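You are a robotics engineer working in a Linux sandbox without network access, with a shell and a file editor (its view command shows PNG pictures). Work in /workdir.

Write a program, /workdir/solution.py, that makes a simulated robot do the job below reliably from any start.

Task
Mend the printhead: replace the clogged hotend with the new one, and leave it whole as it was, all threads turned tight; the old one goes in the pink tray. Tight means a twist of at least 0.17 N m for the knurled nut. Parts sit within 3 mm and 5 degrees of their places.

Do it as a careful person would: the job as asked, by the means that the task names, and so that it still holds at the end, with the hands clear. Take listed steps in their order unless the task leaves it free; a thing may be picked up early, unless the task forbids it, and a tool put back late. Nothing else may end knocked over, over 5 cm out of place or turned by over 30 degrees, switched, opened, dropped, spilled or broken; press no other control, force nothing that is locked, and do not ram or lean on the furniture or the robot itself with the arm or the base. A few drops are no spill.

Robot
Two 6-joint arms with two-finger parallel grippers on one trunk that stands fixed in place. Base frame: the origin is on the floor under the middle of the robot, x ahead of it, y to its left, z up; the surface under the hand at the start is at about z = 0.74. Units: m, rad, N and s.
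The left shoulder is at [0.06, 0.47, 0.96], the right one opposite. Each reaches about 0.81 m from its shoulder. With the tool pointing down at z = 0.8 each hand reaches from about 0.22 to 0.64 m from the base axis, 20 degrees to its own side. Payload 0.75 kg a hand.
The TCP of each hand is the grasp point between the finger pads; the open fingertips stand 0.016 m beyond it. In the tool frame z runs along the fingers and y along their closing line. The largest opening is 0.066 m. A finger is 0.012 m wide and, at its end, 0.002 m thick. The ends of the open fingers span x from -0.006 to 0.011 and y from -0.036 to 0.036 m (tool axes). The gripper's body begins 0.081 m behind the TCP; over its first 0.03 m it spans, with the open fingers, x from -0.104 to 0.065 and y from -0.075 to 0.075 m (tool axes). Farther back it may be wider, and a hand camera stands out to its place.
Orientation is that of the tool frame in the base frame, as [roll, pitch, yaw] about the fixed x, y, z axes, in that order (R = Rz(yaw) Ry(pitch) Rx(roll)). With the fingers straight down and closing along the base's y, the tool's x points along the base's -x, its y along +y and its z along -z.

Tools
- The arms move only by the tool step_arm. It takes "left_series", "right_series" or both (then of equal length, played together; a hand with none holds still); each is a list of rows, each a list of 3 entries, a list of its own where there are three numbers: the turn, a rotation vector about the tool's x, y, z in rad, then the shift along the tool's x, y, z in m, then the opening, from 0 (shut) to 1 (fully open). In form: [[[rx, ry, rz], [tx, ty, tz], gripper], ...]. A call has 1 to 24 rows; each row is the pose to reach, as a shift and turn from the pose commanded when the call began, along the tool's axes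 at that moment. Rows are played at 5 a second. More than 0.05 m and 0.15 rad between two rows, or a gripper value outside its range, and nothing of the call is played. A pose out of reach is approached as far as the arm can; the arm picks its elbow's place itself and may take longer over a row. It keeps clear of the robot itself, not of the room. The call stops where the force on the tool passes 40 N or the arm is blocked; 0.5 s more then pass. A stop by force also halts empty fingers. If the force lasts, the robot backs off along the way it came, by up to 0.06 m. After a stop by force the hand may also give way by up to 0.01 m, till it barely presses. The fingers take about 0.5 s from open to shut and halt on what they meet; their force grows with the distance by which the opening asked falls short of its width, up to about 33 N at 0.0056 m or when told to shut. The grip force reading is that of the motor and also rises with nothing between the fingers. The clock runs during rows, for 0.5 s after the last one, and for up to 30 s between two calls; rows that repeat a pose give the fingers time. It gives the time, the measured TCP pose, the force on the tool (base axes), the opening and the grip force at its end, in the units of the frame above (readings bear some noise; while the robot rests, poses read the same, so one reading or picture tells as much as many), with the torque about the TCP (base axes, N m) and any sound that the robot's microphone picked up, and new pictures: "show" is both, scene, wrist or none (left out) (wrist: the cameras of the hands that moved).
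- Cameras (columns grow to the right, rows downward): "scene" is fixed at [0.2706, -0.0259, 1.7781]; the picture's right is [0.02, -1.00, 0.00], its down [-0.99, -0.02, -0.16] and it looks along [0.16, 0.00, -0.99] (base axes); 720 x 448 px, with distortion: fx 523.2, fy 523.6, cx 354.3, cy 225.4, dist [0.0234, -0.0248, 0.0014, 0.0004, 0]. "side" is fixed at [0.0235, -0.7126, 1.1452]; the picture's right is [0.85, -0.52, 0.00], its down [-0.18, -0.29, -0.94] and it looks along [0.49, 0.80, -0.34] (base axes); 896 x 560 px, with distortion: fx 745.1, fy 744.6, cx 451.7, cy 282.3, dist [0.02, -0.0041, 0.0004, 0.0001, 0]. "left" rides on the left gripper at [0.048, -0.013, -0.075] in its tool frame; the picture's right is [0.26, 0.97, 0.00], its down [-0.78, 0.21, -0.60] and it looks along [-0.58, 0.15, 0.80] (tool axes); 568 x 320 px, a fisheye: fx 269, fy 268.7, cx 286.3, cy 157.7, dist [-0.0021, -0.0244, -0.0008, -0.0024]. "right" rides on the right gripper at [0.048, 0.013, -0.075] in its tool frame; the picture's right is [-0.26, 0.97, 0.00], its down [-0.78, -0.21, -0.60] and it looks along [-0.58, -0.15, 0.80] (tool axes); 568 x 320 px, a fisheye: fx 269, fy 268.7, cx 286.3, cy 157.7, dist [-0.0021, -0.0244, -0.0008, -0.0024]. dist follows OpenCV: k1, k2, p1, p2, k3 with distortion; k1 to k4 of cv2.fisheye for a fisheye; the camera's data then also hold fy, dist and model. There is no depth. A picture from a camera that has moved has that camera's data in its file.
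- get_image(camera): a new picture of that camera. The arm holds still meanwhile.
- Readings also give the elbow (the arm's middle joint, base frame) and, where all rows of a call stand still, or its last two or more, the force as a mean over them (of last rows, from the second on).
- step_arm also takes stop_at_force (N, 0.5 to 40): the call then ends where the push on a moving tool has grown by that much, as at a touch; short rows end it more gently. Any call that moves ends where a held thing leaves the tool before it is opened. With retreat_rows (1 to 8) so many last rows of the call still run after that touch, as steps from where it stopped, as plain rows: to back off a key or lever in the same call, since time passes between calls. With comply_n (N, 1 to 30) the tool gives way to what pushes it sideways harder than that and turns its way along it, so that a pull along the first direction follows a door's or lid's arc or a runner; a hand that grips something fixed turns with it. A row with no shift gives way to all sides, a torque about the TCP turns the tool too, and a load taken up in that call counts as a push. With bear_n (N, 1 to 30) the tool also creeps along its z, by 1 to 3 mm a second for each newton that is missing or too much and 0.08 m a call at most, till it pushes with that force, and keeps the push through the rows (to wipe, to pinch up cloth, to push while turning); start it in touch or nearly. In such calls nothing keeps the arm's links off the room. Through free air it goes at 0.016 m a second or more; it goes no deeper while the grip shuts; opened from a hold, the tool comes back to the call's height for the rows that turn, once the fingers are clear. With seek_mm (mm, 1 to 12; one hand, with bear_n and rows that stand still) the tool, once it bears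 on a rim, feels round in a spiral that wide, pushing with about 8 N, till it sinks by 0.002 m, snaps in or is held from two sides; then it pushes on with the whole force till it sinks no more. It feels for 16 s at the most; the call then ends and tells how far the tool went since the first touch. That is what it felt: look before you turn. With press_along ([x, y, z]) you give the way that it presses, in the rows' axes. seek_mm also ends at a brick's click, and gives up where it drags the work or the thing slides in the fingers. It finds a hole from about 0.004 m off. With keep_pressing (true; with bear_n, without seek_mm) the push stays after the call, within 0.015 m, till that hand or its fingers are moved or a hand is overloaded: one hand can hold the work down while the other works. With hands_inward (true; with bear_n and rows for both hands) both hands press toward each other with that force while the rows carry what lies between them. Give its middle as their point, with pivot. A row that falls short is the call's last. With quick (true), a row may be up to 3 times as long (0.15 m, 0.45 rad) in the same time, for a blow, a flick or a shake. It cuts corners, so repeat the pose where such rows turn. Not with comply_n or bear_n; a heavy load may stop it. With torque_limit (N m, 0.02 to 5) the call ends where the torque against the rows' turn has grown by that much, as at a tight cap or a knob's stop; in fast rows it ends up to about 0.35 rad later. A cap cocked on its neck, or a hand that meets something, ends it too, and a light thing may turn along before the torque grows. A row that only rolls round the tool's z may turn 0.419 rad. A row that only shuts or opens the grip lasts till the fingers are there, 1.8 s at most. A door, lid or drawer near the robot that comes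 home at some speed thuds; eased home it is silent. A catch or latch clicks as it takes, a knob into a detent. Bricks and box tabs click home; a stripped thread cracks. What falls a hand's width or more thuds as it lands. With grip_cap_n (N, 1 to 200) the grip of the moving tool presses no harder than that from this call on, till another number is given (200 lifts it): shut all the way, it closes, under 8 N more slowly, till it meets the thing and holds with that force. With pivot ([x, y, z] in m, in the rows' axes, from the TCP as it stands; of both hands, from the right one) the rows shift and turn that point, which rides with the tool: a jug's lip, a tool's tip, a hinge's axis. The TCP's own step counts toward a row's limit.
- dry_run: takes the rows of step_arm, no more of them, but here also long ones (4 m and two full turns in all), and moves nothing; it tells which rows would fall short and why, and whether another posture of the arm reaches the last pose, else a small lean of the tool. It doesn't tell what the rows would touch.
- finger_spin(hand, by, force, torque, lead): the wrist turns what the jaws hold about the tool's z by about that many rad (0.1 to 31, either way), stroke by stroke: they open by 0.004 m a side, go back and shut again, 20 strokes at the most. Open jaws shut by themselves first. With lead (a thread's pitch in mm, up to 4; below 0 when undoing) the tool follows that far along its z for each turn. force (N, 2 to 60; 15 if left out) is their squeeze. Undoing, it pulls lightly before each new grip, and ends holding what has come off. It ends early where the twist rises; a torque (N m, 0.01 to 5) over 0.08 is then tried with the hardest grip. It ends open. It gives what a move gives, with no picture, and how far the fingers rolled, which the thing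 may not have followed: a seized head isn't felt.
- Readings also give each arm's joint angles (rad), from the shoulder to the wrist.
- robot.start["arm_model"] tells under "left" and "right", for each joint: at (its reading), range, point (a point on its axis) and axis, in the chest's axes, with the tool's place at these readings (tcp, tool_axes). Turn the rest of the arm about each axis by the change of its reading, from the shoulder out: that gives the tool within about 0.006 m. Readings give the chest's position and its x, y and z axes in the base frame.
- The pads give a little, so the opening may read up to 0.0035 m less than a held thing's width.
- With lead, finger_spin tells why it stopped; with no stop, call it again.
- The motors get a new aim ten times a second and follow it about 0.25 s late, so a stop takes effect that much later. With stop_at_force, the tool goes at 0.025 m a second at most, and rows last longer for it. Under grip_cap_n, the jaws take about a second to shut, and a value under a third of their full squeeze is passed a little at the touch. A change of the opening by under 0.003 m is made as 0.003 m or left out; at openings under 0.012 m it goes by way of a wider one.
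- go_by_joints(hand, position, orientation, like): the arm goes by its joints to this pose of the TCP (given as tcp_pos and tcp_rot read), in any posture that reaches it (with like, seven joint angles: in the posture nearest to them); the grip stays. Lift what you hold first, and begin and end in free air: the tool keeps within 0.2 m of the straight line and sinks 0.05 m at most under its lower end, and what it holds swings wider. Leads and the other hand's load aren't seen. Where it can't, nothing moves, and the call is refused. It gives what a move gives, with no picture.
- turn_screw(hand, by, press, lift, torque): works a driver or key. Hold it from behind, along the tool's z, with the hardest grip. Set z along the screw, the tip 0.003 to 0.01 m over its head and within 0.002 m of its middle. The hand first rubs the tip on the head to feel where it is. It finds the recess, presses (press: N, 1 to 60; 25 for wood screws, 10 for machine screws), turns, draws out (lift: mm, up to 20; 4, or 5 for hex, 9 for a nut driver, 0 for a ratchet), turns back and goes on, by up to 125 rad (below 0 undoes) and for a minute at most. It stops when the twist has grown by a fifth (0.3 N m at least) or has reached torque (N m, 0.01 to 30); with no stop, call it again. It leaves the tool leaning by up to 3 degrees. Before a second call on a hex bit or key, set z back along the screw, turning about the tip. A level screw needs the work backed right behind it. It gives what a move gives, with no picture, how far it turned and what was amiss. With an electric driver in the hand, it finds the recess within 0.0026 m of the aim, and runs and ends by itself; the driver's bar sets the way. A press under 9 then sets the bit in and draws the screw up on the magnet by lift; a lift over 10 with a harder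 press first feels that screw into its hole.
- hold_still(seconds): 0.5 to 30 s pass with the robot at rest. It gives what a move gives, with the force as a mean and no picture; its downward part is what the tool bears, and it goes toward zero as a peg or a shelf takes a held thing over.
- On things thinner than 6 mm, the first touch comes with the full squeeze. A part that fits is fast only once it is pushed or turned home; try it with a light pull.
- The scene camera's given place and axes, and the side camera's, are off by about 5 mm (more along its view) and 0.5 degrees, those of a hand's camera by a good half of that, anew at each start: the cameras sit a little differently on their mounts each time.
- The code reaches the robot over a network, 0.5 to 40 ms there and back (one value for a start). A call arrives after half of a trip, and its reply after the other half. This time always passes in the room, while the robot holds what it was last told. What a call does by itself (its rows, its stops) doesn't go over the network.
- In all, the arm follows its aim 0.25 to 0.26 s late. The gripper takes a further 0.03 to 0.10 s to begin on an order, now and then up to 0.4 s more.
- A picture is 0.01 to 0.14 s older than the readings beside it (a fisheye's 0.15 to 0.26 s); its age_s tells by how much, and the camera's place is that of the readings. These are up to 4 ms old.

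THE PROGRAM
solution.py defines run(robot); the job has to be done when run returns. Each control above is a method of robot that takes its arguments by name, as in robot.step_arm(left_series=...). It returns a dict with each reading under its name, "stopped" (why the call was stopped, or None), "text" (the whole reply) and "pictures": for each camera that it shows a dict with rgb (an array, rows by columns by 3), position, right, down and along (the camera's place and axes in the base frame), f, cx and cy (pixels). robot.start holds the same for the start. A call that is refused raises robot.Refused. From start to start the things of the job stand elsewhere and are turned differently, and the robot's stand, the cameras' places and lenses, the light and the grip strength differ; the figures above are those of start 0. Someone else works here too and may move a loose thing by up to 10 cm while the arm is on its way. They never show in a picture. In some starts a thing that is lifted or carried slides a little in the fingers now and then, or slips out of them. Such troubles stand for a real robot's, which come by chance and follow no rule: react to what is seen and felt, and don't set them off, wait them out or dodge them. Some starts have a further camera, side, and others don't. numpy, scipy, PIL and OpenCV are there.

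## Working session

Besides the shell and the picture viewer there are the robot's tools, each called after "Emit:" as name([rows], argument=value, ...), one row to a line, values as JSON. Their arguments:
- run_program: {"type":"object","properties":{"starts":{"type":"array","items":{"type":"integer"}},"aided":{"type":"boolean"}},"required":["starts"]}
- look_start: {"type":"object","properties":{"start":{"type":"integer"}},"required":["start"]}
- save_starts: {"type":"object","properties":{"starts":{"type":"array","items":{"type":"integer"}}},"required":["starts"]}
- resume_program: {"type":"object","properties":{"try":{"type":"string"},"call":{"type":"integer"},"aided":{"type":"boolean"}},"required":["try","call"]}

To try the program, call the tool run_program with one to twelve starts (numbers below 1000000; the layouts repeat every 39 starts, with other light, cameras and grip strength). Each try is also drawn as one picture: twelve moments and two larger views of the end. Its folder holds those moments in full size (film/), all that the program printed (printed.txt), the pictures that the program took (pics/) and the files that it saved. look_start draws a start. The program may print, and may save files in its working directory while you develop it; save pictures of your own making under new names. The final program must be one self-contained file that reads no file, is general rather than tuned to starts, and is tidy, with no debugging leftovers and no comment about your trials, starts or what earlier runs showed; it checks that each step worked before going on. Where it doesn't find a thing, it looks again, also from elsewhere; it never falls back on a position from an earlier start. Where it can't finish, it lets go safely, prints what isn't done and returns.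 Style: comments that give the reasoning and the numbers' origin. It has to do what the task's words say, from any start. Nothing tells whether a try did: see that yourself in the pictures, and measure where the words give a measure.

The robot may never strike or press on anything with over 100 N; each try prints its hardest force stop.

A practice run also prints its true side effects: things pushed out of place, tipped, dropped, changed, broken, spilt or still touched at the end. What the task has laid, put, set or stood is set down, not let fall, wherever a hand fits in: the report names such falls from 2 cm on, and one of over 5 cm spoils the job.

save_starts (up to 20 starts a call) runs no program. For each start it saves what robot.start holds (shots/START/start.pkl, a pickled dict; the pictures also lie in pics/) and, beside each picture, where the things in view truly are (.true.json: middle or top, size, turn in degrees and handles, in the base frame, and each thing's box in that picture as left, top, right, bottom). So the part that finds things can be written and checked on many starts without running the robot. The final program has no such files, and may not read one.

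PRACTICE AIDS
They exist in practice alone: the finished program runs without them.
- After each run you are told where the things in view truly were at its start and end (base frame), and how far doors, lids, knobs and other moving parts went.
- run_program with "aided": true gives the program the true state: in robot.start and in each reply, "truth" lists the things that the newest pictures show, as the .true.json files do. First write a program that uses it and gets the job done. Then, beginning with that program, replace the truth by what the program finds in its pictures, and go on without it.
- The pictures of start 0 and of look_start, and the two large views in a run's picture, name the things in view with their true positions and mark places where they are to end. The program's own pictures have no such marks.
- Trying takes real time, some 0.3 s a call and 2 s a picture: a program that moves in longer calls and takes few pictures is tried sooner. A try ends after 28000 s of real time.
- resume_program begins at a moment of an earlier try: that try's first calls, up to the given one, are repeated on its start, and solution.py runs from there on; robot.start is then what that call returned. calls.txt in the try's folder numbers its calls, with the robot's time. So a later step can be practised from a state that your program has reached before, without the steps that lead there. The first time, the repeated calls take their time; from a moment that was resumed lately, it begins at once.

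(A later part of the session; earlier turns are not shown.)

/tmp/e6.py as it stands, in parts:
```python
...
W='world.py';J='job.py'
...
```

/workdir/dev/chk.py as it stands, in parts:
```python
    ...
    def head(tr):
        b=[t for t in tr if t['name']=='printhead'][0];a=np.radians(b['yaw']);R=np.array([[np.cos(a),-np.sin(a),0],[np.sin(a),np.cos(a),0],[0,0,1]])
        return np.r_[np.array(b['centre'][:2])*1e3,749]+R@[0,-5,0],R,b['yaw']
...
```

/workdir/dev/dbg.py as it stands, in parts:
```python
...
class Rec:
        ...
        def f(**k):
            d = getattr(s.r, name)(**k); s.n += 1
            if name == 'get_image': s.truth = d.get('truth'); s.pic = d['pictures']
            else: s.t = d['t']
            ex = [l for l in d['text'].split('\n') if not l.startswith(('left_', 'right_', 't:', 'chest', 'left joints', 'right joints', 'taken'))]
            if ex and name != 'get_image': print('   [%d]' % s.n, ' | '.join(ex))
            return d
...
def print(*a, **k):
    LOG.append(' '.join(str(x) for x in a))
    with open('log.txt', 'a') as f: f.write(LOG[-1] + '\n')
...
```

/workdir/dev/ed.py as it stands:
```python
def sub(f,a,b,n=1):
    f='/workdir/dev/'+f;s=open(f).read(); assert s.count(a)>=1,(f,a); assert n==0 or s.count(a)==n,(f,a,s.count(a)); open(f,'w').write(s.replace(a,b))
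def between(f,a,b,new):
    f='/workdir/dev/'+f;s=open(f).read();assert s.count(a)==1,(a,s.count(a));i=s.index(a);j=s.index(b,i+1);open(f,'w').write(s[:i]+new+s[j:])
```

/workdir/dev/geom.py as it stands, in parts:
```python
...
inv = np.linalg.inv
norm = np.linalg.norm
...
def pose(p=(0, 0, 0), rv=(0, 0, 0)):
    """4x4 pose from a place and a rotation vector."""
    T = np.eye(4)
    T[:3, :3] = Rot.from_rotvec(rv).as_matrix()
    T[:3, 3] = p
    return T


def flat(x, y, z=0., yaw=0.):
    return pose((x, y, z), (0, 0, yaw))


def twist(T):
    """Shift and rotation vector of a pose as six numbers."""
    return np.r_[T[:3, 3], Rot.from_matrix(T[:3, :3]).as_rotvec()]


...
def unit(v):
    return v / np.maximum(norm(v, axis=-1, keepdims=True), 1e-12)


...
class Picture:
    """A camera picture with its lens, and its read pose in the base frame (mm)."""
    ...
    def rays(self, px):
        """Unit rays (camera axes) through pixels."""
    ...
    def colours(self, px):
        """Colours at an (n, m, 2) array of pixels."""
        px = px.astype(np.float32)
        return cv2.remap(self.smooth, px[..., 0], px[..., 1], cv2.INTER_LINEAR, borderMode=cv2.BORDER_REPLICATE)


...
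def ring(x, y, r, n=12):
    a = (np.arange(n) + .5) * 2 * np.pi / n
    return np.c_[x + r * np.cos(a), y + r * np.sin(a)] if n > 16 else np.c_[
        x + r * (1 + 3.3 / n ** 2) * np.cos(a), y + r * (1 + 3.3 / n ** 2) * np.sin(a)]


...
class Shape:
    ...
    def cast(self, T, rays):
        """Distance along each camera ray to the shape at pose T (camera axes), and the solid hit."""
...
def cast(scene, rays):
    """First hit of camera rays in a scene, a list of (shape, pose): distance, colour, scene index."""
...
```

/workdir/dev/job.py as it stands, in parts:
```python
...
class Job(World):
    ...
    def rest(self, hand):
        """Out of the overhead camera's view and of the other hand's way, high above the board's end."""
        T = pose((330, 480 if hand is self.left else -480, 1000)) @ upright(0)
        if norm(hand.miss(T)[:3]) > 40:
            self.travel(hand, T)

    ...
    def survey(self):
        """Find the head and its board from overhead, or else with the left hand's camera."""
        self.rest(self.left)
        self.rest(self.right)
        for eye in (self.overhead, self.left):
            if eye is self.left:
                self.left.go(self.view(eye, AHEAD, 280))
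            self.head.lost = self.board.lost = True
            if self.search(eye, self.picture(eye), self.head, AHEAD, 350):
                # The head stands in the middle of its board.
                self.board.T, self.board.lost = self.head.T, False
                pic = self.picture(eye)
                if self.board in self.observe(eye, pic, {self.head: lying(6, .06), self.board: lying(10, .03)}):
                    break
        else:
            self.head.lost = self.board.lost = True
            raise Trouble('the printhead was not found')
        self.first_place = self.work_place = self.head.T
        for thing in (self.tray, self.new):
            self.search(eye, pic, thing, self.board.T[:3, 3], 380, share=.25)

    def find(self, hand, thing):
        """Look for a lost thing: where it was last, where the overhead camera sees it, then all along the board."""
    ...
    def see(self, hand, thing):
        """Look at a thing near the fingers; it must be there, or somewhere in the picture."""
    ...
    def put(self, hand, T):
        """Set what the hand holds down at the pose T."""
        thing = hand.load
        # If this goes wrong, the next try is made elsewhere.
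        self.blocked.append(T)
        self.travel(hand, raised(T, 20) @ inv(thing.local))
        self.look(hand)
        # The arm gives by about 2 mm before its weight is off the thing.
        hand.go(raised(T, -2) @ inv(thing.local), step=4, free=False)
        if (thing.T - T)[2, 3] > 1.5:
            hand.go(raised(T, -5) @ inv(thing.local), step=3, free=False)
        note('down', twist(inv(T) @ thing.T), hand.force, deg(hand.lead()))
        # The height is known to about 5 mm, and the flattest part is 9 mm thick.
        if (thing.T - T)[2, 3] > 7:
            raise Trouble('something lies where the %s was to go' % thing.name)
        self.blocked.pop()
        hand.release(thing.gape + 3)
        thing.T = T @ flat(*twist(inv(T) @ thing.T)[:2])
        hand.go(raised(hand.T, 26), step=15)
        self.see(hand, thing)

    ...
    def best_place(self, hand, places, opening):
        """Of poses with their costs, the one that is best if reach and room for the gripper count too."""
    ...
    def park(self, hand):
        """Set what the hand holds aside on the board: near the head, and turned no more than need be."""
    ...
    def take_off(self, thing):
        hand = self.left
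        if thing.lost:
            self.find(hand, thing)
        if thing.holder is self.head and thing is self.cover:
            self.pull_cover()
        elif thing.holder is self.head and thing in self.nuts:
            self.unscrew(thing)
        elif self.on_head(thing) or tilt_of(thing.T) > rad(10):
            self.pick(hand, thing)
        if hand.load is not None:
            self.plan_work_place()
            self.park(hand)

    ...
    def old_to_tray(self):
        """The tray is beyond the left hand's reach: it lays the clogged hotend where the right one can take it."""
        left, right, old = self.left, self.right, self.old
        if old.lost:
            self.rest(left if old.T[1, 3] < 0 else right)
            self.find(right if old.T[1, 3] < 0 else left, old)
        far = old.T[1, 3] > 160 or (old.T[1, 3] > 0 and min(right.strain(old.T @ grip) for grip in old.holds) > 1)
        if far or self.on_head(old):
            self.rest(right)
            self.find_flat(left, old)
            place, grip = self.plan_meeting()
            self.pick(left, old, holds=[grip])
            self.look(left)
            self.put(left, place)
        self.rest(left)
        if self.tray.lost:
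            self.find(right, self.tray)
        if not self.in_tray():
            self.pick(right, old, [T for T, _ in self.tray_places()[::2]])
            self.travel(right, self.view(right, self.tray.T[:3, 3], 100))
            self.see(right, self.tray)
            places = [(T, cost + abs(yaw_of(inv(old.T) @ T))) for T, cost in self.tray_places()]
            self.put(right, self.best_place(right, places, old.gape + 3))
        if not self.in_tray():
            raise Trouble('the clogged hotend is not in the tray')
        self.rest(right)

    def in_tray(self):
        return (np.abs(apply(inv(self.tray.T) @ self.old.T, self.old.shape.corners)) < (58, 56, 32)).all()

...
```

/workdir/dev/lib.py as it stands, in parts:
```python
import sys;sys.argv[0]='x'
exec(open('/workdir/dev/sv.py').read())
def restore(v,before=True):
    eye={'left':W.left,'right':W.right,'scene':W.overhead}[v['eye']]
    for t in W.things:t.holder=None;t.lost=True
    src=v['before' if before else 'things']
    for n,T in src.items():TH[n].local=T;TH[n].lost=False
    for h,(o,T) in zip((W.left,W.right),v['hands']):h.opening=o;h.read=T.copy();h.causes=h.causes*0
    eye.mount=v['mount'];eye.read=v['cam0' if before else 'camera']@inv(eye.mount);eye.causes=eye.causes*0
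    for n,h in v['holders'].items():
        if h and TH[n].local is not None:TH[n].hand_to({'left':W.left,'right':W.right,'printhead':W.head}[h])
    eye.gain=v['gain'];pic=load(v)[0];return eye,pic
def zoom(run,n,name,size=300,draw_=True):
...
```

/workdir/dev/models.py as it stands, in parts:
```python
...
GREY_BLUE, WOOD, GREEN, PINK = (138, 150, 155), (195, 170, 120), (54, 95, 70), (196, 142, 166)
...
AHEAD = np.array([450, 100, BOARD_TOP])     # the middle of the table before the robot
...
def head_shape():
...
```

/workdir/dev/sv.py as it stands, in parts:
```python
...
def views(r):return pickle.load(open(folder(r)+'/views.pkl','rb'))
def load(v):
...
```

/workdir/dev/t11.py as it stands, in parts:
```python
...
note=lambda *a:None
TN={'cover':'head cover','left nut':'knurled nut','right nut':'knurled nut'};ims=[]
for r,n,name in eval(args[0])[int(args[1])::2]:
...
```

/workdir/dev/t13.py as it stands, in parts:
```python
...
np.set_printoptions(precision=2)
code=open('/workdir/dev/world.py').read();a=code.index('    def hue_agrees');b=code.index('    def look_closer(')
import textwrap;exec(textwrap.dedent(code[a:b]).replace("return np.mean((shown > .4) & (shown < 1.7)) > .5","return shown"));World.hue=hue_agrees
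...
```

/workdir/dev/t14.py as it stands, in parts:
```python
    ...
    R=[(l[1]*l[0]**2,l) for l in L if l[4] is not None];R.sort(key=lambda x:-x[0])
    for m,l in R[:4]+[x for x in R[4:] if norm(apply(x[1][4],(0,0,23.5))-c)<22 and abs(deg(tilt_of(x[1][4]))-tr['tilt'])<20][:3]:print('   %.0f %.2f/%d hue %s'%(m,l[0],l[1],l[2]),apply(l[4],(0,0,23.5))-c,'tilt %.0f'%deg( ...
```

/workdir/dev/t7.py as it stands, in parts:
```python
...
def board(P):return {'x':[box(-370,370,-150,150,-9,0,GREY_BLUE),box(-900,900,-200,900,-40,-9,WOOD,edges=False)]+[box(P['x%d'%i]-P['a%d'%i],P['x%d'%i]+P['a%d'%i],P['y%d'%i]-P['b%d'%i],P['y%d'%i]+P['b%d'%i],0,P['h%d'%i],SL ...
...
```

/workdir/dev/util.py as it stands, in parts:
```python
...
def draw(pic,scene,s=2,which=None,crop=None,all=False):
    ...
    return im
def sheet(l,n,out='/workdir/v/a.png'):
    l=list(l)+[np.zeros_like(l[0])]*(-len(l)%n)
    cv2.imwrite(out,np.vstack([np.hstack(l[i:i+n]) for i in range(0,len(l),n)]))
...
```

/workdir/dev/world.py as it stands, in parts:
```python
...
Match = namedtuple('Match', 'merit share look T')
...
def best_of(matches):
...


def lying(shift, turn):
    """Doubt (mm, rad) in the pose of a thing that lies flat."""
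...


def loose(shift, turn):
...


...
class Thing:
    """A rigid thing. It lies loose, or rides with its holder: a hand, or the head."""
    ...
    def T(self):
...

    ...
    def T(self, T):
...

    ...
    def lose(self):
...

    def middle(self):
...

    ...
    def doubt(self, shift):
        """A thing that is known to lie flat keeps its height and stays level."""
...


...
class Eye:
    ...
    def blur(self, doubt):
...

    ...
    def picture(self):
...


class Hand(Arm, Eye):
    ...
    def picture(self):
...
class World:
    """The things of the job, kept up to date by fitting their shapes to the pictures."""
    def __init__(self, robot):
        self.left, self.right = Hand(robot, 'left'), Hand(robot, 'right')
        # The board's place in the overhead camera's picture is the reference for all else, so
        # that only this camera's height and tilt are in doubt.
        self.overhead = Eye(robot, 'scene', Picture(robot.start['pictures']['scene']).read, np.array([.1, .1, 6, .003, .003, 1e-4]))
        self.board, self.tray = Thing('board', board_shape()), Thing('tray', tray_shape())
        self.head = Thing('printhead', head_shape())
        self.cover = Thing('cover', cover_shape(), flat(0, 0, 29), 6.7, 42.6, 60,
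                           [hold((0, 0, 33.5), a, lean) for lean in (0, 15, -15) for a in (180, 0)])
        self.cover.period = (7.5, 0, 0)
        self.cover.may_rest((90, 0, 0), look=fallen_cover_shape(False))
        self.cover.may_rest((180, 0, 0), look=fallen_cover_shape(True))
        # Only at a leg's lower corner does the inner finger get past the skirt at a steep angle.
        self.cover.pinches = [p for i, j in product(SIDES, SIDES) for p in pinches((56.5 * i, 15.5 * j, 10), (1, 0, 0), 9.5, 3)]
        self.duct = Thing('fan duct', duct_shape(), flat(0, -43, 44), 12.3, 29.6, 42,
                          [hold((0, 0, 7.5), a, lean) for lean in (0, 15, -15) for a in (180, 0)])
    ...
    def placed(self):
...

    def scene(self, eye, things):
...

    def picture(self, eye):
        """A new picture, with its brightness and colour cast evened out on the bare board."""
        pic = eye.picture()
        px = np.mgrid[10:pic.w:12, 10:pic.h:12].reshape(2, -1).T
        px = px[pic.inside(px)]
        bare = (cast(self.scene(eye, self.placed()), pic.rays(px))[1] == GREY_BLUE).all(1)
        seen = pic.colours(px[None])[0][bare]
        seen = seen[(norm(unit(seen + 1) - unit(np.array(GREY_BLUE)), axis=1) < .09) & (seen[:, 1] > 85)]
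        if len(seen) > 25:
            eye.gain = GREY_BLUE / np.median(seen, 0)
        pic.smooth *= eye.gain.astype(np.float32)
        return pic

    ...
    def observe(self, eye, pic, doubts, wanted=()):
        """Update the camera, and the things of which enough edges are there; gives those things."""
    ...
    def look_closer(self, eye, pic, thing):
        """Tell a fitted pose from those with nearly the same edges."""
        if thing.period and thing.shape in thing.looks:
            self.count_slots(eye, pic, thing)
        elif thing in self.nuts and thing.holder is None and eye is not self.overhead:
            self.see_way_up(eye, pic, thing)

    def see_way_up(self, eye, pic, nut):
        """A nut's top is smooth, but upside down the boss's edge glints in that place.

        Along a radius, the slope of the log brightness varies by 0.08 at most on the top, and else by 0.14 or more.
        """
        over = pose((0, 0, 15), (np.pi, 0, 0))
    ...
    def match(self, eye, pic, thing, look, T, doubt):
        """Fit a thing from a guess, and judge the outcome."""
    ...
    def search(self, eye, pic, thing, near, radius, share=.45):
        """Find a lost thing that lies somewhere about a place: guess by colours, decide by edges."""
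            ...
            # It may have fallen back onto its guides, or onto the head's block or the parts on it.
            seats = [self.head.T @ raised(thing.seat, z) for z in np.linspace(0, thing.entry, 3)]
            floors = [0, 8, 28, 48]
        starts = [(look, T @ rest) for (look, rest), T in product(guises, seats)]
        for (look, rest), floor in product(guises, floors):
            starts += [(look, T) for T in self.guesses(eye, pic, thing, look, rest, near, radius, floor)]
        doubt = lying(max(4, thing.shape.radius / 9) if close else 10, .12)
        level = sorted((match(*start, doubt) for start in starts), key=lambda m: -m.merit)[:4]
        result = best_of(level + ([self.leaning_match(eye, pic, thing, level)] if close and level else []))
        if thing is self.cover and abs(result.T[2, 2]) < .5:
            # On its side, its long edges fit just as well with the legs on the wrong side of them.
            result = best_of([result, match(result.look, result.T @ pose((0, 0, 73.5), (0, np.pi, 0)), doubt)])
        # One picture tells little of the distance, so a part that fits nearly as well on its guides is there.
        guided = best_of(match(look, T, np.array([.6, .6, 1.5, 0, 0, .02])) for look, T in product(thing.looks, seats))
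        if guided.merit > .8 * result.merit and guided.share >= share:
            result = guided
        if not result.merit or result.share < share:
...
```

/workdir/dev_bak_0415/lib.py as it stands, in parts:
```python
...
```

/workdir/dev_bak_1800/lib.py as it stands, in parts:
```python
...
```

```bash
cd /workdir; python3 - <<'EOF'
exec(open('/workdir/dev/ed.py').read())
between('world.py',"        bare = (cast(self.scene(eye, self.placed()), pic.rays(px))[1] == GREY_BLUE).all(1)","        if len(seen) > 25:",
'''        bare = (cast(self.scene(eye, self.placed() + [self.board] * self.board.lost), pic.rays(px))[1] == GREY_BLUE).all(1)
        seen = pic.colours(px[None])[0][bare]
        seen = seen[seen[:, 1] > 85]
        # Other colours stray in. A wide view of the board outvotes them; else go by the cast known so far.
        usual = np.median(seen, 0) if len(seen) > 150 else GREY_BLUE / eye.gain
        seen = seen[norm(unit(seen + 1) - unit(usual), axis=1) < .07]
''')
sub('world.py',"        self.head = Thing('printhead', head_shape())\n","        self.board.T = flat(*AHEAD, -np.pi / 2)     # till it is found: about where its colour is to be seen\n        self.head = Thing('printhead', head_shape())\n")
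EOF
grep -n -A14 "def picture(self, eye)" dev/world.py; cat dev/ed.py
awk '/^== 2/,/^== 3/' runs/044_start540/log.txt | grep -v "^    [0-9]" | cut -c1-260; echo; grep -n -B12 -A6 '602 !!' runs/044_start532/log.txt | cut -c1-220
```

```text
348:    def picture(self, eye):
349-        """A new picture, with its brightness and colour cast evened out on the bare board."""
350-        pic = eye.picture()
351-        px = np.mgrid[10:pic.w:12, 10:pic.h:12].reshape(2, -1).T
352-        px = px[pic.inside(px)]
353-        bare = (cast(self.scene(eye, self.placed() + [self.board] * self.board.lost), pic.rays(px))[1] == GREY_BLUE).all(1)
354-        seen = pic.colours(px[None])[0][bare]
355-        seen = seen[seen[:, 1] > 85]
356-        # Other colours stray in. A wide view of the board outvotes them; else go by the cast known so far.
357-        usual = np.median(seen, 0) if len(seen) > 150 else GREY_BLUE / eye.gain
358-        seen = seen[norm(unit(seen + 1) - unit(usual), axis=1) < .07]
359-        if len(seen) > 25:
360-            eye.gain = GREY_BLUE / np.median(seen, 0)
361-        pic.smooth *= eye.gain.astype(np.float32)
362-        return pic
def sub(f,a,b,n=1):
    f='/workdir/dev/'+f;s=open(f).read(); assert s.count(a)>=1,(f,a); assert n==0 or s.count(a)==n,(f,a,s.count(a)); open(f,'w').write(s.replace(a,b))
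def between(f,a,b,new):
    f='/workdir/dev/'+f;s=open(f).read();assert s.count(a)==1,(a,s.count(a));i=s.index(a);j=s.index(b,i+1);open(f,'w').write(s[:i]+new+s[j:])
== 2 call 9 t 36 cpu 54: take the cover off
  12 stance (-45, 52, -45) 0.52
  27 settle 1 [-2.5  0.2 -0.2  0.1  0.2 -0.1] [ 0.4  0.5 -0.7  0.1 -0.6  0.3]
  29 pull 4 [-1.7  1.5 -9.6] 0.09 [ 1.1 -2.5 30.1]
  30 pull 7 [ -5.9   4.7 -14.9] 0.19 [ 1.1 -2.5 30.1]
  31 pull 10 [ -1.2   2.8 -17.1] 0.18 [ 1.1 -2.5 30.1]
   [32] heard: pop
  32 pull 13 [-1.2  2.3 -8.7] 12.88 [ 1.1 -2.5 30.1]
  34 lift [ 1.3 -3.  -8. ] 15.71 [-2.7 -1.1 16.1 -0.5  3.3 -0.2]
  41 place cover 8.11 [-270.   -20.     0.    -0.     0.    -0.4]
   [43] stopped in row 5 (left hand): the held thing left the tool; the commanded pose is now the measured one
  43 !! the cover slipped out of the fingers 
  48 found cover 0.46 False [-84.6 100.5  21.2  88.1  21.9  21.9]
  48 seat cover [-85.5 100.4  -7.8  88.1  21.9  21.9]
  48 pinch cover 0.84 90.01 14.00
  57 settle 3 [-0.9 -3.7  2.3 -1.1 -1.1  5.1] [-0.6 -0.5 -0.4 -0.3 -0.1 -0.1]
  59 !! the fingers closed to 0 mm on the cover 
  66 found cover 0.76 False [-48.7  24.1  40.6 -37.2 121.1 126.5]
  66 seat cover [-50.7  23.9  11.6 -37.3 121.1 126.5]
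  66 pinch cover 0.91 90.12 12.12
  73 settle 1 [-0.2  2.4  1.6  0.4 -0.8  0.1] [-0.6  0.3  0.6 -0.1 -0.6  0. ]
  76 place cover 10.87 [-135.1  -81.7    7.4    6.6   13.1   89.6]
  88 found cover 0.96 False [-136.1  -75.3    0.    -0.    -0.    82.7]
  88 seat cover [-138.3  -76.4  -29.    -0.     0.    82.8]
  95 place cover 17.29 [-150.   -70.     0.     0.     0.    82.2]
  100 down [ 1.  -0.7  0.7 -0.2 -0.3 -0.1] [-1.7  0.5 14.2] [ 0.1  1.   0.4  0.1 -0.3 -0.2]
   truth clamp bar [-0.7 -0.  49. ] 0/0; knurled nut [-34.8   0.2  61. ] 0/0; head cover [-150.4  -67.    24. ] 262/0
== 3 call 103 t 248 cpu 113: take the fan duct off

359-  586 tight 57.21 -1.71 -0.23 0.19 [-9.  12.6  3.4]
360-  587 tight 55.47 -1.97 -0.29 0.23 [ 3.7 -5.4  7.7]
361-  588 tight 53.69 -2.18 -0.30 0.26 [ 1.9 -4.7  8.3]
362-  589 tight 51.81 -2.31 -0.38 0.28 [-11.4  14.7   3.5]
363-    593 l tray 0.33/2 new 0.76/284 duct 0.75/112 nL 0.82/217 bar 0.46/57 nR 0.78/195 [-0.8 -0.6  1.   0.3 -0.8  0. ] brd 0.93/169 head 0.84/794 | cam 1.7 0.5 w 0.79 m 905
364-  593 seat right nut [ 0.5 -0.7  1.   0.8  0.3  0. ]
365-   truth new hotend [ -0.6 -18.   36. ] 0/0; fan duct [-267.1  -46.7    8. ] 1/0; knurled nut [34.1 -0.4 61. ] 15/0; head cover [-156.8  104.3   24. ] 0/0; clogged hotend [301.  -50.8  12. ] 32/0; print head kit boar
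366-== 12 call 593 t 1016 cpu 141: slide the head back to its place
367-    596 l new 0.70/219 duct 0.77/186 nL 0.83/193 nR 0.86/155 bar 0.75/122 brd 0.71/103 head 0.73/675 | cam 1.0 0.7 w 0.75 m 887
368-    598 l new 0.65/182 nL 0.54/138 nR 0.56/102 bar 0.70/116 brd 0.87/112 head 0.71/447 | cam 1.7 0.4 w 0.66 m 571
369-  599 settle 1 [ 0.3 -1.7 -3.5  0.2  0.1 -0.7] [ 0.7  0.3 -0.8  0.4 -0.1 -0.2]
370-   [602] stops so far: 1, the hardest at 40 N | stopped in row 6 (left hand): the force on the tool passed its limit at 40 N (the readings are from after the stop); the commanded pose is now the measured one
371:  602 !! the left arm was stopped: stopped in row 6 (left hand): the force on the tool passed its limit at 40 N (the readings are from after the stop); the commanded pose is now the measured one 
372-   [603] stops so far: 1, the hardest at 40 N
373-   [604] stops so far: 1, the hardest at 40 N
374-   [605] stops so far: 1, the hardest at 40 N
375-   [606] stops so far: 1, the hardest at 40 N
376-   [607] stops so far: 1, the hardest at 40 N
377-   [608] stops so far: 1, the hardest at 40 N
```

```bash
cd /workdir; grep "^==\|!!\|found\|pinch\|reach\|truth" runs/044_start538/log.txt | cut -c1-200
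```

```text
== 0 call 0 t 0 cpu 1: find the printhead
  3 found printhead 0.69 False [405.9 -10.6   0.   -0.   -0.  -88.9]
  4 found tray 0.69 False [272.  -81.1   0.   -0.   -0.  -90. ]
  4 found new hotend 0.47 False [-201.8    8.3    0.     0.     0.   130.3]
   truth new hotend [-186.9   14.3   13. ] 136/9; fan duct [  0.2 -43.   52. ] 0/0; head cover [-0.1  0.  53. ] 0/0; clogged hotend [  0.6 -18.   36. ] 0/0; scrap tray [270.6 -79.7  10. ] 0/0
== 1 call 4 t 6 cpu 30: find the new hotend
  9 found new hotend 0.98 False [-197.9    3.6    1.8   -4.4  -13.1  135.1]
   truth print head kit board [-0.1  0.  -1. ] 0/0
== 2 call 9 t 43 cpu 58: take the cover off
   [38] right hand out of reach, approached as far as the arm can: row 3 (row 3: the arm can't take that pose from this posture; short by 0.018 m and 0.07 rad)
  38 !! the right arm was stopped: out of reach 
   truth clamp bar [-0.1  0.  49. ] 0/0; knurled nut [-34.1  -0.4  61. ] 0/0; knurled nut [33.9 -0.6 61. ] 0/0; head cover [-276.6  -82.2   24. ] 0/0
== 3 call 54 t 142 cpu 66: take the fan duct off
   truth fan duct [-286.5   38.     8. ] 0/0
== 4 call 70 t 166 cpu 69: take the left nut off
  162 !! the left nut slipped out of the fingers 
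  168 found left nut 0.68 False [-113.7  -86.6   15.   128.1  126.5    0. ]
  168 pinch left nut 4.60 180.01 104.01
  174 found left nut 0.95 False [-68.3 -30.7  53.   -0.   -0.   -0.5]
  183 found left nut 0.97 False [-115.4  -88.1    0.    -0.    -0.    89. ]
  185 found left nut 0.80 False [-114.6  -85.4   15.   135.7  118.2    0. ]
  185 pinch left nut 4.77 180.01 104.01
  188 found left nut 0.71 False [-115.2  -87.1    7.7  -18.6  -35.7   77.4]
  193 pinch left nut 3.29 154.29 86.27
  206 found left nut 0.84 False [-114.9  -85.6   15.   125.1  129.4    0. ]
  206 pinch left nut 4.46 180.01 104.01
  209 found left nut 0.54 False [-125.6  -92.8   12.    53.    90.1   90.1]
  209 pinch left nut 1.21 90.01 24.00
  235 found left nut 0.51 False [-350.9   -9.3   12.    72.8   63.6   63.6]
  235 pinch left nut 0.78 90.01 12.00
  256 found left nut 0.83 False [-349.7   -9.4   -0.    -0.    -0.    84.4]
   truth new hotend [-151.4   38.6   13. ] 135/9; fan duct [-252.    62.4    8. ] 0/0; knurled nut [-184.1  114.2    7. ] 46/0; knurled nut [33.9  0.4 61. ] 0/0; head cover [-241.1  -56.8   24. ] 0/0;
== 5 call 272 t 728 cpu 491: take the right nut off
   truth fan duct [-251.    62.4    8. ] 0/0; knurled nut [-183.1  115.2    7. ] 46/0; knurled nut [-95.1 113.7   7. ] -48/0; scrap tray [306.  -54.3  10. ] 0/0
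== 6 call 383 t 904 cpu 505: take the clamp bar off
   truth clamp bar [-262.9   14.6    4. ] 1/0
== 7 call 400 t 925 cpu 507: lay the clogged hotend in the tray
   truth clogged hotend [304.1 -50.3  12. ] 30/0; scrap tray [305.  -54.3  10. ] 0/0
== 8 call 449 t 1008 cpu 523: put the new hotend in
   truth new hotend [  0.6 -17.   36. ] 0/0
== 9 call 476 t 1039 cpu 528: put the clamp bar in
   truth clamp bar [-0.1  1.  49. ] 1/0
== 10 call 502 t 1073 cpu 531: tighten the left nut
   truth clamp bar [ 0.9  1.  49. ] 1/0; fan duct [-250.    63.4    8. ] 0/0; knurled nut [-34.1   0.6  61. ] -65/0; knurled nut [-94.1 113.7   7. ] -48/0; head cover [-240.1  -56.8   24. ] 0/0; clogg
== 11 call 613 t 1308 cpu 543: tighten the right nut
  623 !! the right nut slipped out of the fingers 
  629 found right nut 0.91 False [-174.5   83.8   -0.     0.     0.    89.5]
  632 pinch right nut 3.75 180.01 82.01
  658 found right nut 0.83 False [-351.1  -11.5   12.    73.    63.1   63.1]
  660 found right nut 0.46 False [-351.6  -12.8   12.    73.5   62.2   62.2]
  660 pinch right nut 0.80 90.01 12.00
  682 found right nut 0.97 False [-343.3   -7.3    0.     0.     0.    90.9]
   truth new hotend [  0.2 -18.   36. ] -1/0; clamp bar [-0.2  0.  49. ] 0/0; fan duct [-250.    65.8    8. ] -1/0; knurled nut [-34.2   0.2  61. ] -65/0; knurled nut [33.8 -0.2 61. ] 33/0; head cover
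== 12 call 792 t 1667 cpu 634: slide the head back to its place
   truth new hotend [ -0.4 -18.   36. ] 0/0; fan duct [-285.5   38.     8. ] 0/0; knurled nut [-34.1  -0.4  61. ] -65/0; knurled nut [33.9 -0.6 61. ] 33/0; head cover [-275.6  -82.2   24. ] 0/0; clogg
== 13 call 808 t 1695 cpu 635: put the fan duct on
   truth fan duct [ -0.9 -44.   52. ] 0/0
== 14 call 838 t 1727 cpu 638: snap the cover on
   truth new hotend [  0.6 -18.   36. ] 0/0; clamp bar [ 0.9 -0.  49. ] 0/0; fan duct [  0.1 -44.   52. ] 0/0; knurled nut [-33.1  -0.4  61. ] -65/0; knurled nut [34.9 -0.6 61. ] 33/0; head cover [ 0.
== 15 call 869 t 1764 cpu 641: take the hands clear
   truth 
== finished call 873 t 1775 cpu 642
```

```bash
cd /workdir; python3 - <<'EOF'
exec(open('/workdir/dev/ed.py').read())
sub('job.py',"""        for thing in (self.tray, self.new):
            self.search(eye, pic, thing, self.board.T[:3, 3], 380, share=.25)
""","""        for thing in (self.tray, self.new) if eye is self.overhead else ():
            self.search(eye, pic, thing, self.board.T[:3, 3], 380, share=.25)
""")
between('job.py',"        if old.lost:\n            self.rest(left if old.T[1, 3] < 0","        far = ","""        if self.tray.lost:
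            self.find(right, self.tray)
        if old.lost:
            self.rest(left if old.T[1, 3] < 0 else right)
            self.find(right if old.T[1, 3] < 0 else left, old)
""")
sub('job.py',"""        if self.tray.lost:
            self.find(right, self.tray)
        if not self.in_tray():
""","""        # Two of the tray's walls fit just as well when it has slid along them, so it is sought anew.
        self.find(right, self.tray)
        if not self.in_tray():
""")
sub('job.py',"""            self.put(right, self.best_place(right, places, old.gape + 3))
""","""            self.put(right, self.best_place(right, places, old.gape + 3))
            self.find(right, self.tray)
""")
sub('job.py',"""            if hand.load is not None:
                self.park(hand)
            if hand is self.right:""","""            thing = hand.load
            if thing is not None:
                self.park(hand)
                thing.lose()        # the trouble may have come from a wrong fit
            if hand is self.right:""")
EOF
dev/build; cat > dev/t15.py <<'EOF'
import sys;args=sys.argv[1:]
exec(open('/workdir/dev/lib.py').read())
np.set_printoptions(precision=0, suppress=True);note=lambda *a:None
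F=pickle.load(open('/workdir/dev/first.pkl','rb'));rng=np.random.default_rng(int(args[1]))
for s,v in ([f for f in F if f[0]==539]+F[::int(args[0])])[int(args[1])::2]:
    eye,_=restore(v);d=dict(v['pic']);rgb=cv2.imdecode(d['rgb'],1)
    g=np.exp(unit(rng.normal(size=3)@(np.eye(3)-1/3))*.22) if s!=539 else np.ones(3)
    d['rgb']=np.clip(rgb*g,0,255).astype(np.uint8);eye.picture=lambda:Picture(d);eye.gain=np.ones(3)
    eye.spread=np.diag([.1,.1,6,.003,.003,1e-4])**2
    for t in W.things:t.lost=True
    for p in W.parts:p.holder,p.local,p.lost=W.head,p.seat,False
    W.board.T=flat(*AHEAD,-np.pi/2)
    tr={t['name']:np.array(t['centre'])*1e3 for t in v['truth'] if 'centre' in t}
    ok=W.search(eye,W.picture(eye),W.head,AHEAD,350);out=[s,'%.2f %.2f %.2f'%tuple(g),ok]
    if ok:
        W.board.T,W.board.lost=W.head.T,False;pic=W.picture(eye)
        out.append(W.board in W.observe(eye,pic,{W.head:lying(6,.06),W.board:lying(10,.03)}))
        e=W.head.middle()[:3,3]-tr['printhead'];out.append(e[:2])
        for t,n in ((W.tray,'scrap tray'),(W.new,'new hotend')):
            out+=[n[:3],(t.middle()[:3,3]-tr[n]-e)[:2] if W.search(eye,pic,t,W.board.T[:3,3],380,share=.25) and n in tr else None]
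    print(*out)
EOF
time dev/par t15.py 6
```

```text
539 1.00 1.00 1.00 True True [-1. 12.] scr [1. 1.] new [ 1. -1.]
10 0.97 0.87 1.18 True True [-1. -0.] scr [ 2. -1.] new [1. 0.]
311 1.04 0.84 1.14 True True [7. 2.] scr [-1. -3.] new [-1.  1.]
399 1.12 1.06 0.84 True True [-2. 11.] scr [2. 1.] new [2. 1.]
455 0.86 1.00 1.17 True True [-12.  -4.] scr [ 1. -0.] new [2. 0.]
472 0.85 1.17 1.00 True True [2. 7.] scr [4. 0.] new [-1. -1.]
509 0.86 0.99 1.17 True True [ 8. -6.] scr [-3. -1.] new [5. 1.]
521 0.99 1.17 0.86 True True [ 7. -4.] scr None new [3. 2.]
533 1.17 0.86 1.00 True True [ 1. -1.] scr [-0.  0.] new [ 3. -1.]
Traceback (most recent call last):
  File "/workdir/dev/t15.py", line 6, in <module>
    eye,_=restore(v);d=dict(v['pic']);rgb=cv2.imdecode(d['rgb'],1)
          ~~~~~~~^^^
  File "<string>", line 10, in restore
KeyError: 'holders'
real	3m29.605s
user	3m17.396s
sys	0m1.609s
```

```bash
cd /workdir; sed -i "s/TN={'cover'/TN={'tray':'scrap tray','cover'/" dev/t11.py; L=$(for s in 524 532 535 537 539 540; do n=$(grep -a "place clogged" runs/044_start$s/log.txt | tail -1 | awk '{print $1}'); echo -n "((44,$s),$n,'tray'),((44,$s),$n+8,'tray'),"; done); dev/par t11.py "[$L]"; dev/par ksim.py "range(1,39,10)" | cut -c1-200
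```

```text
(44, 524) 285 right tray True off [  8. -10.   0.] tilt 0/0 0.53/108 1s
(44, 532) 284 right tray True off [-6.  4.  0.] tilt 0/0 0.64/110 1s
(44, 535) 272 right tray False off [-4. -4.  0.] tilt 0/0 None 1s
(44, 537) 300 right tray True off [11. -4.  0.] tilt 0/0 0.92/188 1s
(44, 539) 284 right tray True off [ 1. -4.  0.] tilt 0/0 0.81/149 1s
(44, 540) 345 right tray False off [-4.  5.  0.] tilt 0/0 None 1s
(44, 524) 292 right tray False off [ 6. -8.  0.] tilt 0/0 None 1s
(44, 532) 291 right tray False off [8. 4. 0.] tilt 0/0 None 1s
(44, 535) 279 right tray False off [-4. -4.  0.] tilt 0/0 None 1s
(44, 537) 307 right tray False off [11. -4.  0.] tilt 0/0 None 1s
(44, 539) 292 right tray False off [-45.  -5.   0.] tilt 0/0 None 1s
(44, 540) 352 right tray False off [-4.  5.  0.] tilt 0/0 None 2s
1 calls 272 19s | stance (-60, 60, 0) 1.4 ; meeting 69.5 [ 93. -97.   0.   0.   0. -44.] | 2 right hits printhead -4 ; 7 load hits tray -2
21 calls 286 24s |  | 2 right hits printhead -4 ; 4 left hits left nut -4 ; 7 load hits tray -2 ; 12 left hits right nut -2
11 calls 268 24s |  | 2 right hits printhead -4 ; 7 load hits tray -2
31 calls 284 23s |  | 2 right hits printhead -4 ; 4 left hits left nut -4 ; 7 load hits tray -2 ; 12 left hits right nut -5
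```

```bash
cd /workdir; cat > /tmp/t.py <<'EOF'
exec(open('/workdir/dev/lib.py').read())
np.set_printoptions(precision=1, suppress=True)
note=lambda *a:None;ims=[]
for r,n in (((44,535),272),((44,540),345),((44,524),292),((44,532),284)):
    v=min(views(r),key=lambda v:abs(v['n']-n));eye,pic=restore(v,False);th=TH['tray']
    T0=th.T;c=th.middle()[:3,3]
    ims.append(draw(pic,W.scene(eye,W.placed()),1.2,[W.placed().index(th)]))
    m0=World.match
    def m(s,eye,pic,thing,look,T,doubt):
        r=m0(s,eye,pic,thing,look,T,doubt); print('  %.0f %.2f'%(r.merit,r.share), 'guess',twist(inv(T0)@T)[[0,1,5]]*(1,1,57.3),'fit',twist(inv(T0)@r.T)[[0,1,5]]*(1,1,57.3)); return r
    World.match=m
    th.lose();ok=W.search(eye,pic,th,c,130)
    World.match=m0
    print(r,n,ok)
cv2.imwrite('/workdir/v/a.png',np.vstack([np.hstack(ims[:2]),np.hstack(ims[2:])]))
EOF
python3 /tmp/t.py
```

```text
  8 0.35 guess [-19.7  -5.2 -91.2] fit [-14.6  -2.2 -89.7]
  8 0.35 guess [-19.7  -5.2  88.8] fit [-14.6  -2.2  90.3]
  1 0.15 guess [-28.    0.6 103.8] fit [-22.3  -3.3  95.6]
  1 0.15 guess [-28.    0.6 -76.2] fit [-22.3  -3.3 -84.5]
  0 0.10 guess [-22.3   6.1  28.8] fit [-18.8   4.8  31.4]
(44, 535) 272 False
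  1 0.20 guess [ -14.3    4.8 -161.8] fit [  -8.     7.3 -169.5]
  1 0.20 guess [-14.3   4.8  18.2] fit [-8.   7.3 10.5]
  28 0.54 guess [-3.7 16.6  3.2] fit [-0.  12.5  0.2]
  28 0.54 guess [  -3.7   16.6 -176.8] fit [  -0.    12.5 -179.8]
  0 0.13 guess [-12.4  21.8  63.2] fit [-13.5  23.1  60.1]
(44, 540) 345 True
  0 0.08 guess [  8.2 -33.7 -45.3] fit [  4.5 -26.1 -36.1]
  0 0.08 guess [  8.2 -33.7 134.7] fit [  4.5 -26.1 143.9]
  0 0.07 guess [  8.2 -30.9  44.7] fit [  7.7 -24.5  50.1]
  0 0.07 guess [   8.2  -30.9 -135.3] fit [   7.7  -24.5 -130. ]
  0 0.12 guess [ 14.   -8.5 104.7] fit [ 14.3  -5.9 105.9]
(44, 524) 292 False
  1 0.19 guess [  16.9  -11.1 -164.7] fit [   9.7  -12.8 -169. ]
  1 0.19 guess [ 16.9 -11.1  15.3] fit [  9.7 -12.8  11. ]
  39 0.62 guess [  11.3  -16.8 -179.7] fit [   0.   -14.  -179.9]
  39 0.62 guess [ 11.3 -16.8   0.3] fit [  0.  -14.    0.1]
  1 0.18 guess [ 14.1 -19.5 -89.7] fit [  9.4 -18.3 -81.5]
(44, 532) 284 True
```

View /workdir/v/a.png

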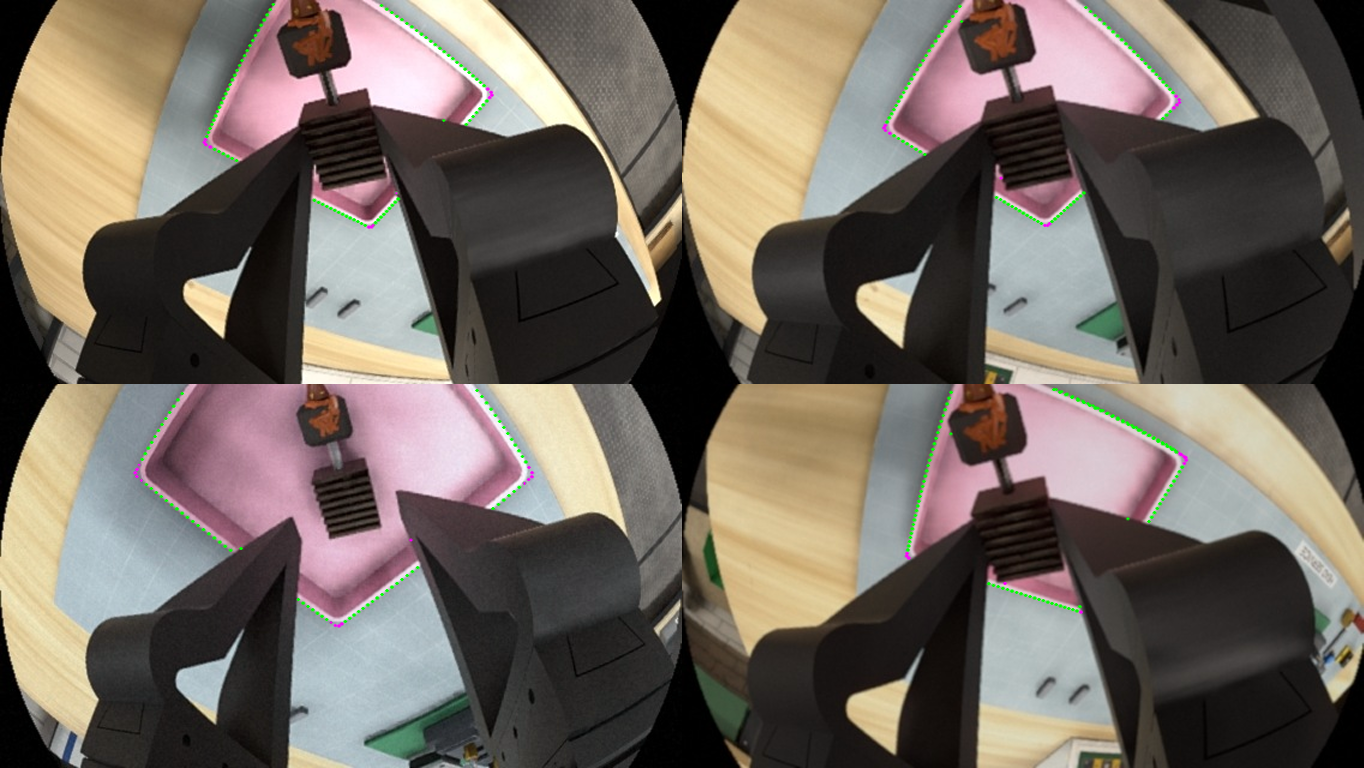

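```bash
cd /workdir; python3 - <<'EOF'
exec(open('/workdir/dev/ed.py').read())
sub('job.py',"""        # Two of the tray's walls fit just as well when it has slid along them, so it is sought anew.
        self.find(right, self.tray)
""","")
sub('job.py',"""old.gape + 3))
            self.find(right, self.tray)
""","""old.gape + 3))
            self.see(right, self.tray)
""")
sub('job.py',"""        for thing in (self.tray, self.new) if eye is self.overhead else ():
            self.search(eye, pic, thing, self.board.T[:3, 3], 380, share=.25)
""","""        if eye is self.overhead:
            for thing in (self.tray, self.new):
                self.search(eye, pic, thing, self.board.T[:3, 3], 380, share=.25)
        else:
            self.overhead.blur(loose(12, .01))      # the board's place now bears the left hand's error
""")
sub('world.py',"""            self.see_way_up(eye, pic, thing)

""","""            self.see_way_up(eye, pic, thing)
        elif thing is self.tray and eye is not self.overhead:
            # Two of its walls fit just as well when it has slid along them.
            poses = [thing.T @ pose(way * far) for way in np.eye(3)[:2] for far in range(-90, 91, 10)]
            thing.T = best_of(self.match(eye, pic, thing, thing.shape, T, lying(5, .03)) for T in poses).T

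""")
sub('world.py',"""        result = best_of(level + (""","""        if thing is self.tray:
            # The fingers hide much of it, which puts the guesses up to 2 cm off.
            level = [match(m.look, m.T @ flat(*xy), doubt) for m in level for xy in ring(0, 0, 12, 4)] + level
        result = best_of(level + (""")
EOF
python3 - <<'EOF'
exec(open('/workdir/dev/ed.py').read())
sub('world.py',"""            thing.T = best_of(self.match(eye, pic, thing, thing.shape, T, lying(5, .03)) for T in poses).T
""","""            thing.T = best_of([Match(1, 0, None, thing.T)] + [self.match(eye, pic, thing, thing.shape, T, lying(5, .03)) for T in poses]).T
""")
EOF
dev/build; cat > dev/t16.py <<'EOF'
import sys;args=sys.argv[1:]
exec(open('/workdir/dev/lib.py').read())
np.set_printoptions(precision=0, suppress=True);note=lambda *a:None
rng=np.random.default_rng(1)
for r,n,_ in eval(args[0])[int(args[1])::2]:
    v=min(views(r),key=lambda v:abs(v['n']-n));out=[r[1],n];t=time.time()
    for D in (flat(0,0),flat(40,0),flat(0,-25),flat(0,70),flat(50,40,0,.3),flat(-60,30,0,-.2)):
        eye,pic=restore(v,False);th=W.tray;T0=th.T@flat(0,0);th.T=T0@D
        eye.spread=np.diag(np.r_[np.zeros(12),loose(1.5,.01)])**2
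        doubts={th:th.doubt(4),W.board:lying(0,0),W.head:lying(1.5,.015)}
        ok='seen'
        if th not in W.observe(eye,pic,doubts,[th]):
            th.lose();ok='srch' if W.search(eye,pic,th,th.middle()[:3,3],130) else None
        out+=[ok,'%.0f'%norm((th.T-T0)[:2,3]) if ok else '','|']
    print(*out,'%.0fs'%(time.time()-t))
EOF
L=$(for s in 524 532 535 537 539 540; do n=$(grep -a "place clogged" runs/044_start$s/log.txt | tail -1 | awk '{print $1}'); echo -n "((44,$s),$n,'tray'),((44,$s),$n+8,'tray'),"; done); dev/par t16.py "[$L]"
```

```text
524 285 seen 1 | seen 1 | seen 1 | seen 1 | seen 134 | srch 3 | 18s
532 284 seen 1 | seen 1 | seen 1 | srch 1 | srch 1 | srch 1 | 28s
535 272 seen 1 | seen 1 | seen 1 | seen 1 | seen 100 | srch 3 | 19s
537 300 seen 0 | seen 1 | seen 1 | seen 1 | srch 1 | srch 1 | 22s
539 284 seen 51 | seen 58 | seen 38 | seen 32 | srch 67 | None  | 24s
540 345 seen 1 | seen 1 | seen 1 | srch 1 | seen 124 | srch 1 | 22s
524 293 seen 0 | srch 3 | None  | None  | None  | srch 3 | 20s
532 292 seen 1 | srch 1 | seen 1 | srch 0 | srch 0 | srch 0 | 26s
535 280 seen 0 | None  | None  | None  | None  | None  | 18s
537 308 seen 0 | None  | seen 5 | srch 0 | srch 0 | srch 0 | 24s
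539 292 seen 43 | srch 43 | seen 43 | None  | srch 43 | srch 44 | 24s
540 353 seen 1 | srch 3 | None  | srch 3 | srch 3 | None  | 24s
```

```bash
cd /workdir; python3 - <<'EOF'
import glob,re
R=[]
for f in sorted(glob.glob('/workdir/runs/0[34]*_start*/log.txt')):
    L=open(f).read().split('\n')
    for i,l in enumerate(L):
        if 'place clogged' in l and ' r ' in L[i-1][:12]:
            m=re.search(r'tray ([\d.]+)/(\d+)',L[i-1])
            nxt=[re.search(r'tray ([\d.]+)/(\d+)',x) for x in L[i+1:i+6] if ' r ' in x[:12]]
            if m:R.append((float(m[1]),int(m[2]),f.split('/')[3],[x[1] for x in nxt if x]))
R.sort();print(len(R));[print(r) for r in R[:12]];print(R[len(R)//2]); print(sorted(float(r[3][-1]) for r in R if r[3])[:10])
EOF
```

```text
81
(0.06, 11, '035_start403', ['0.92', '0.93', '0.03', '0.89', '0.86'])
(0.56, 109, '044_start539', ['0.57', '0.54', '0.54', '0.54'])
(0.58, 120, '037_start453', ['0.52', '0.53'])
(0.6, 84, '032_start31', ['0.20', '0.78'])
(0.62, 88, '035_start31', [])
(0.63, 86, '032_start31', [])
(0.63, 91, '032_start31', [])
(0.64, 91, '032_start31', [])
(0.65, 149, '044_start538', ['0.64', '0.64'])
(0.69, 213, '044_start534', ['0.41', '0.39'])
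(0.72, 190, '043_start529', ['0.70', '0.68'])
(0.75, 210, '032_start31', ['0.66', '0.63'])
(0.88, 176, '037_start459', ['0.93', '0.92'])
[0.39, 0.53, 0.54, 0.6, 0.62, 0.63, 0.63, 0.64, 0.64, 0.65]
```

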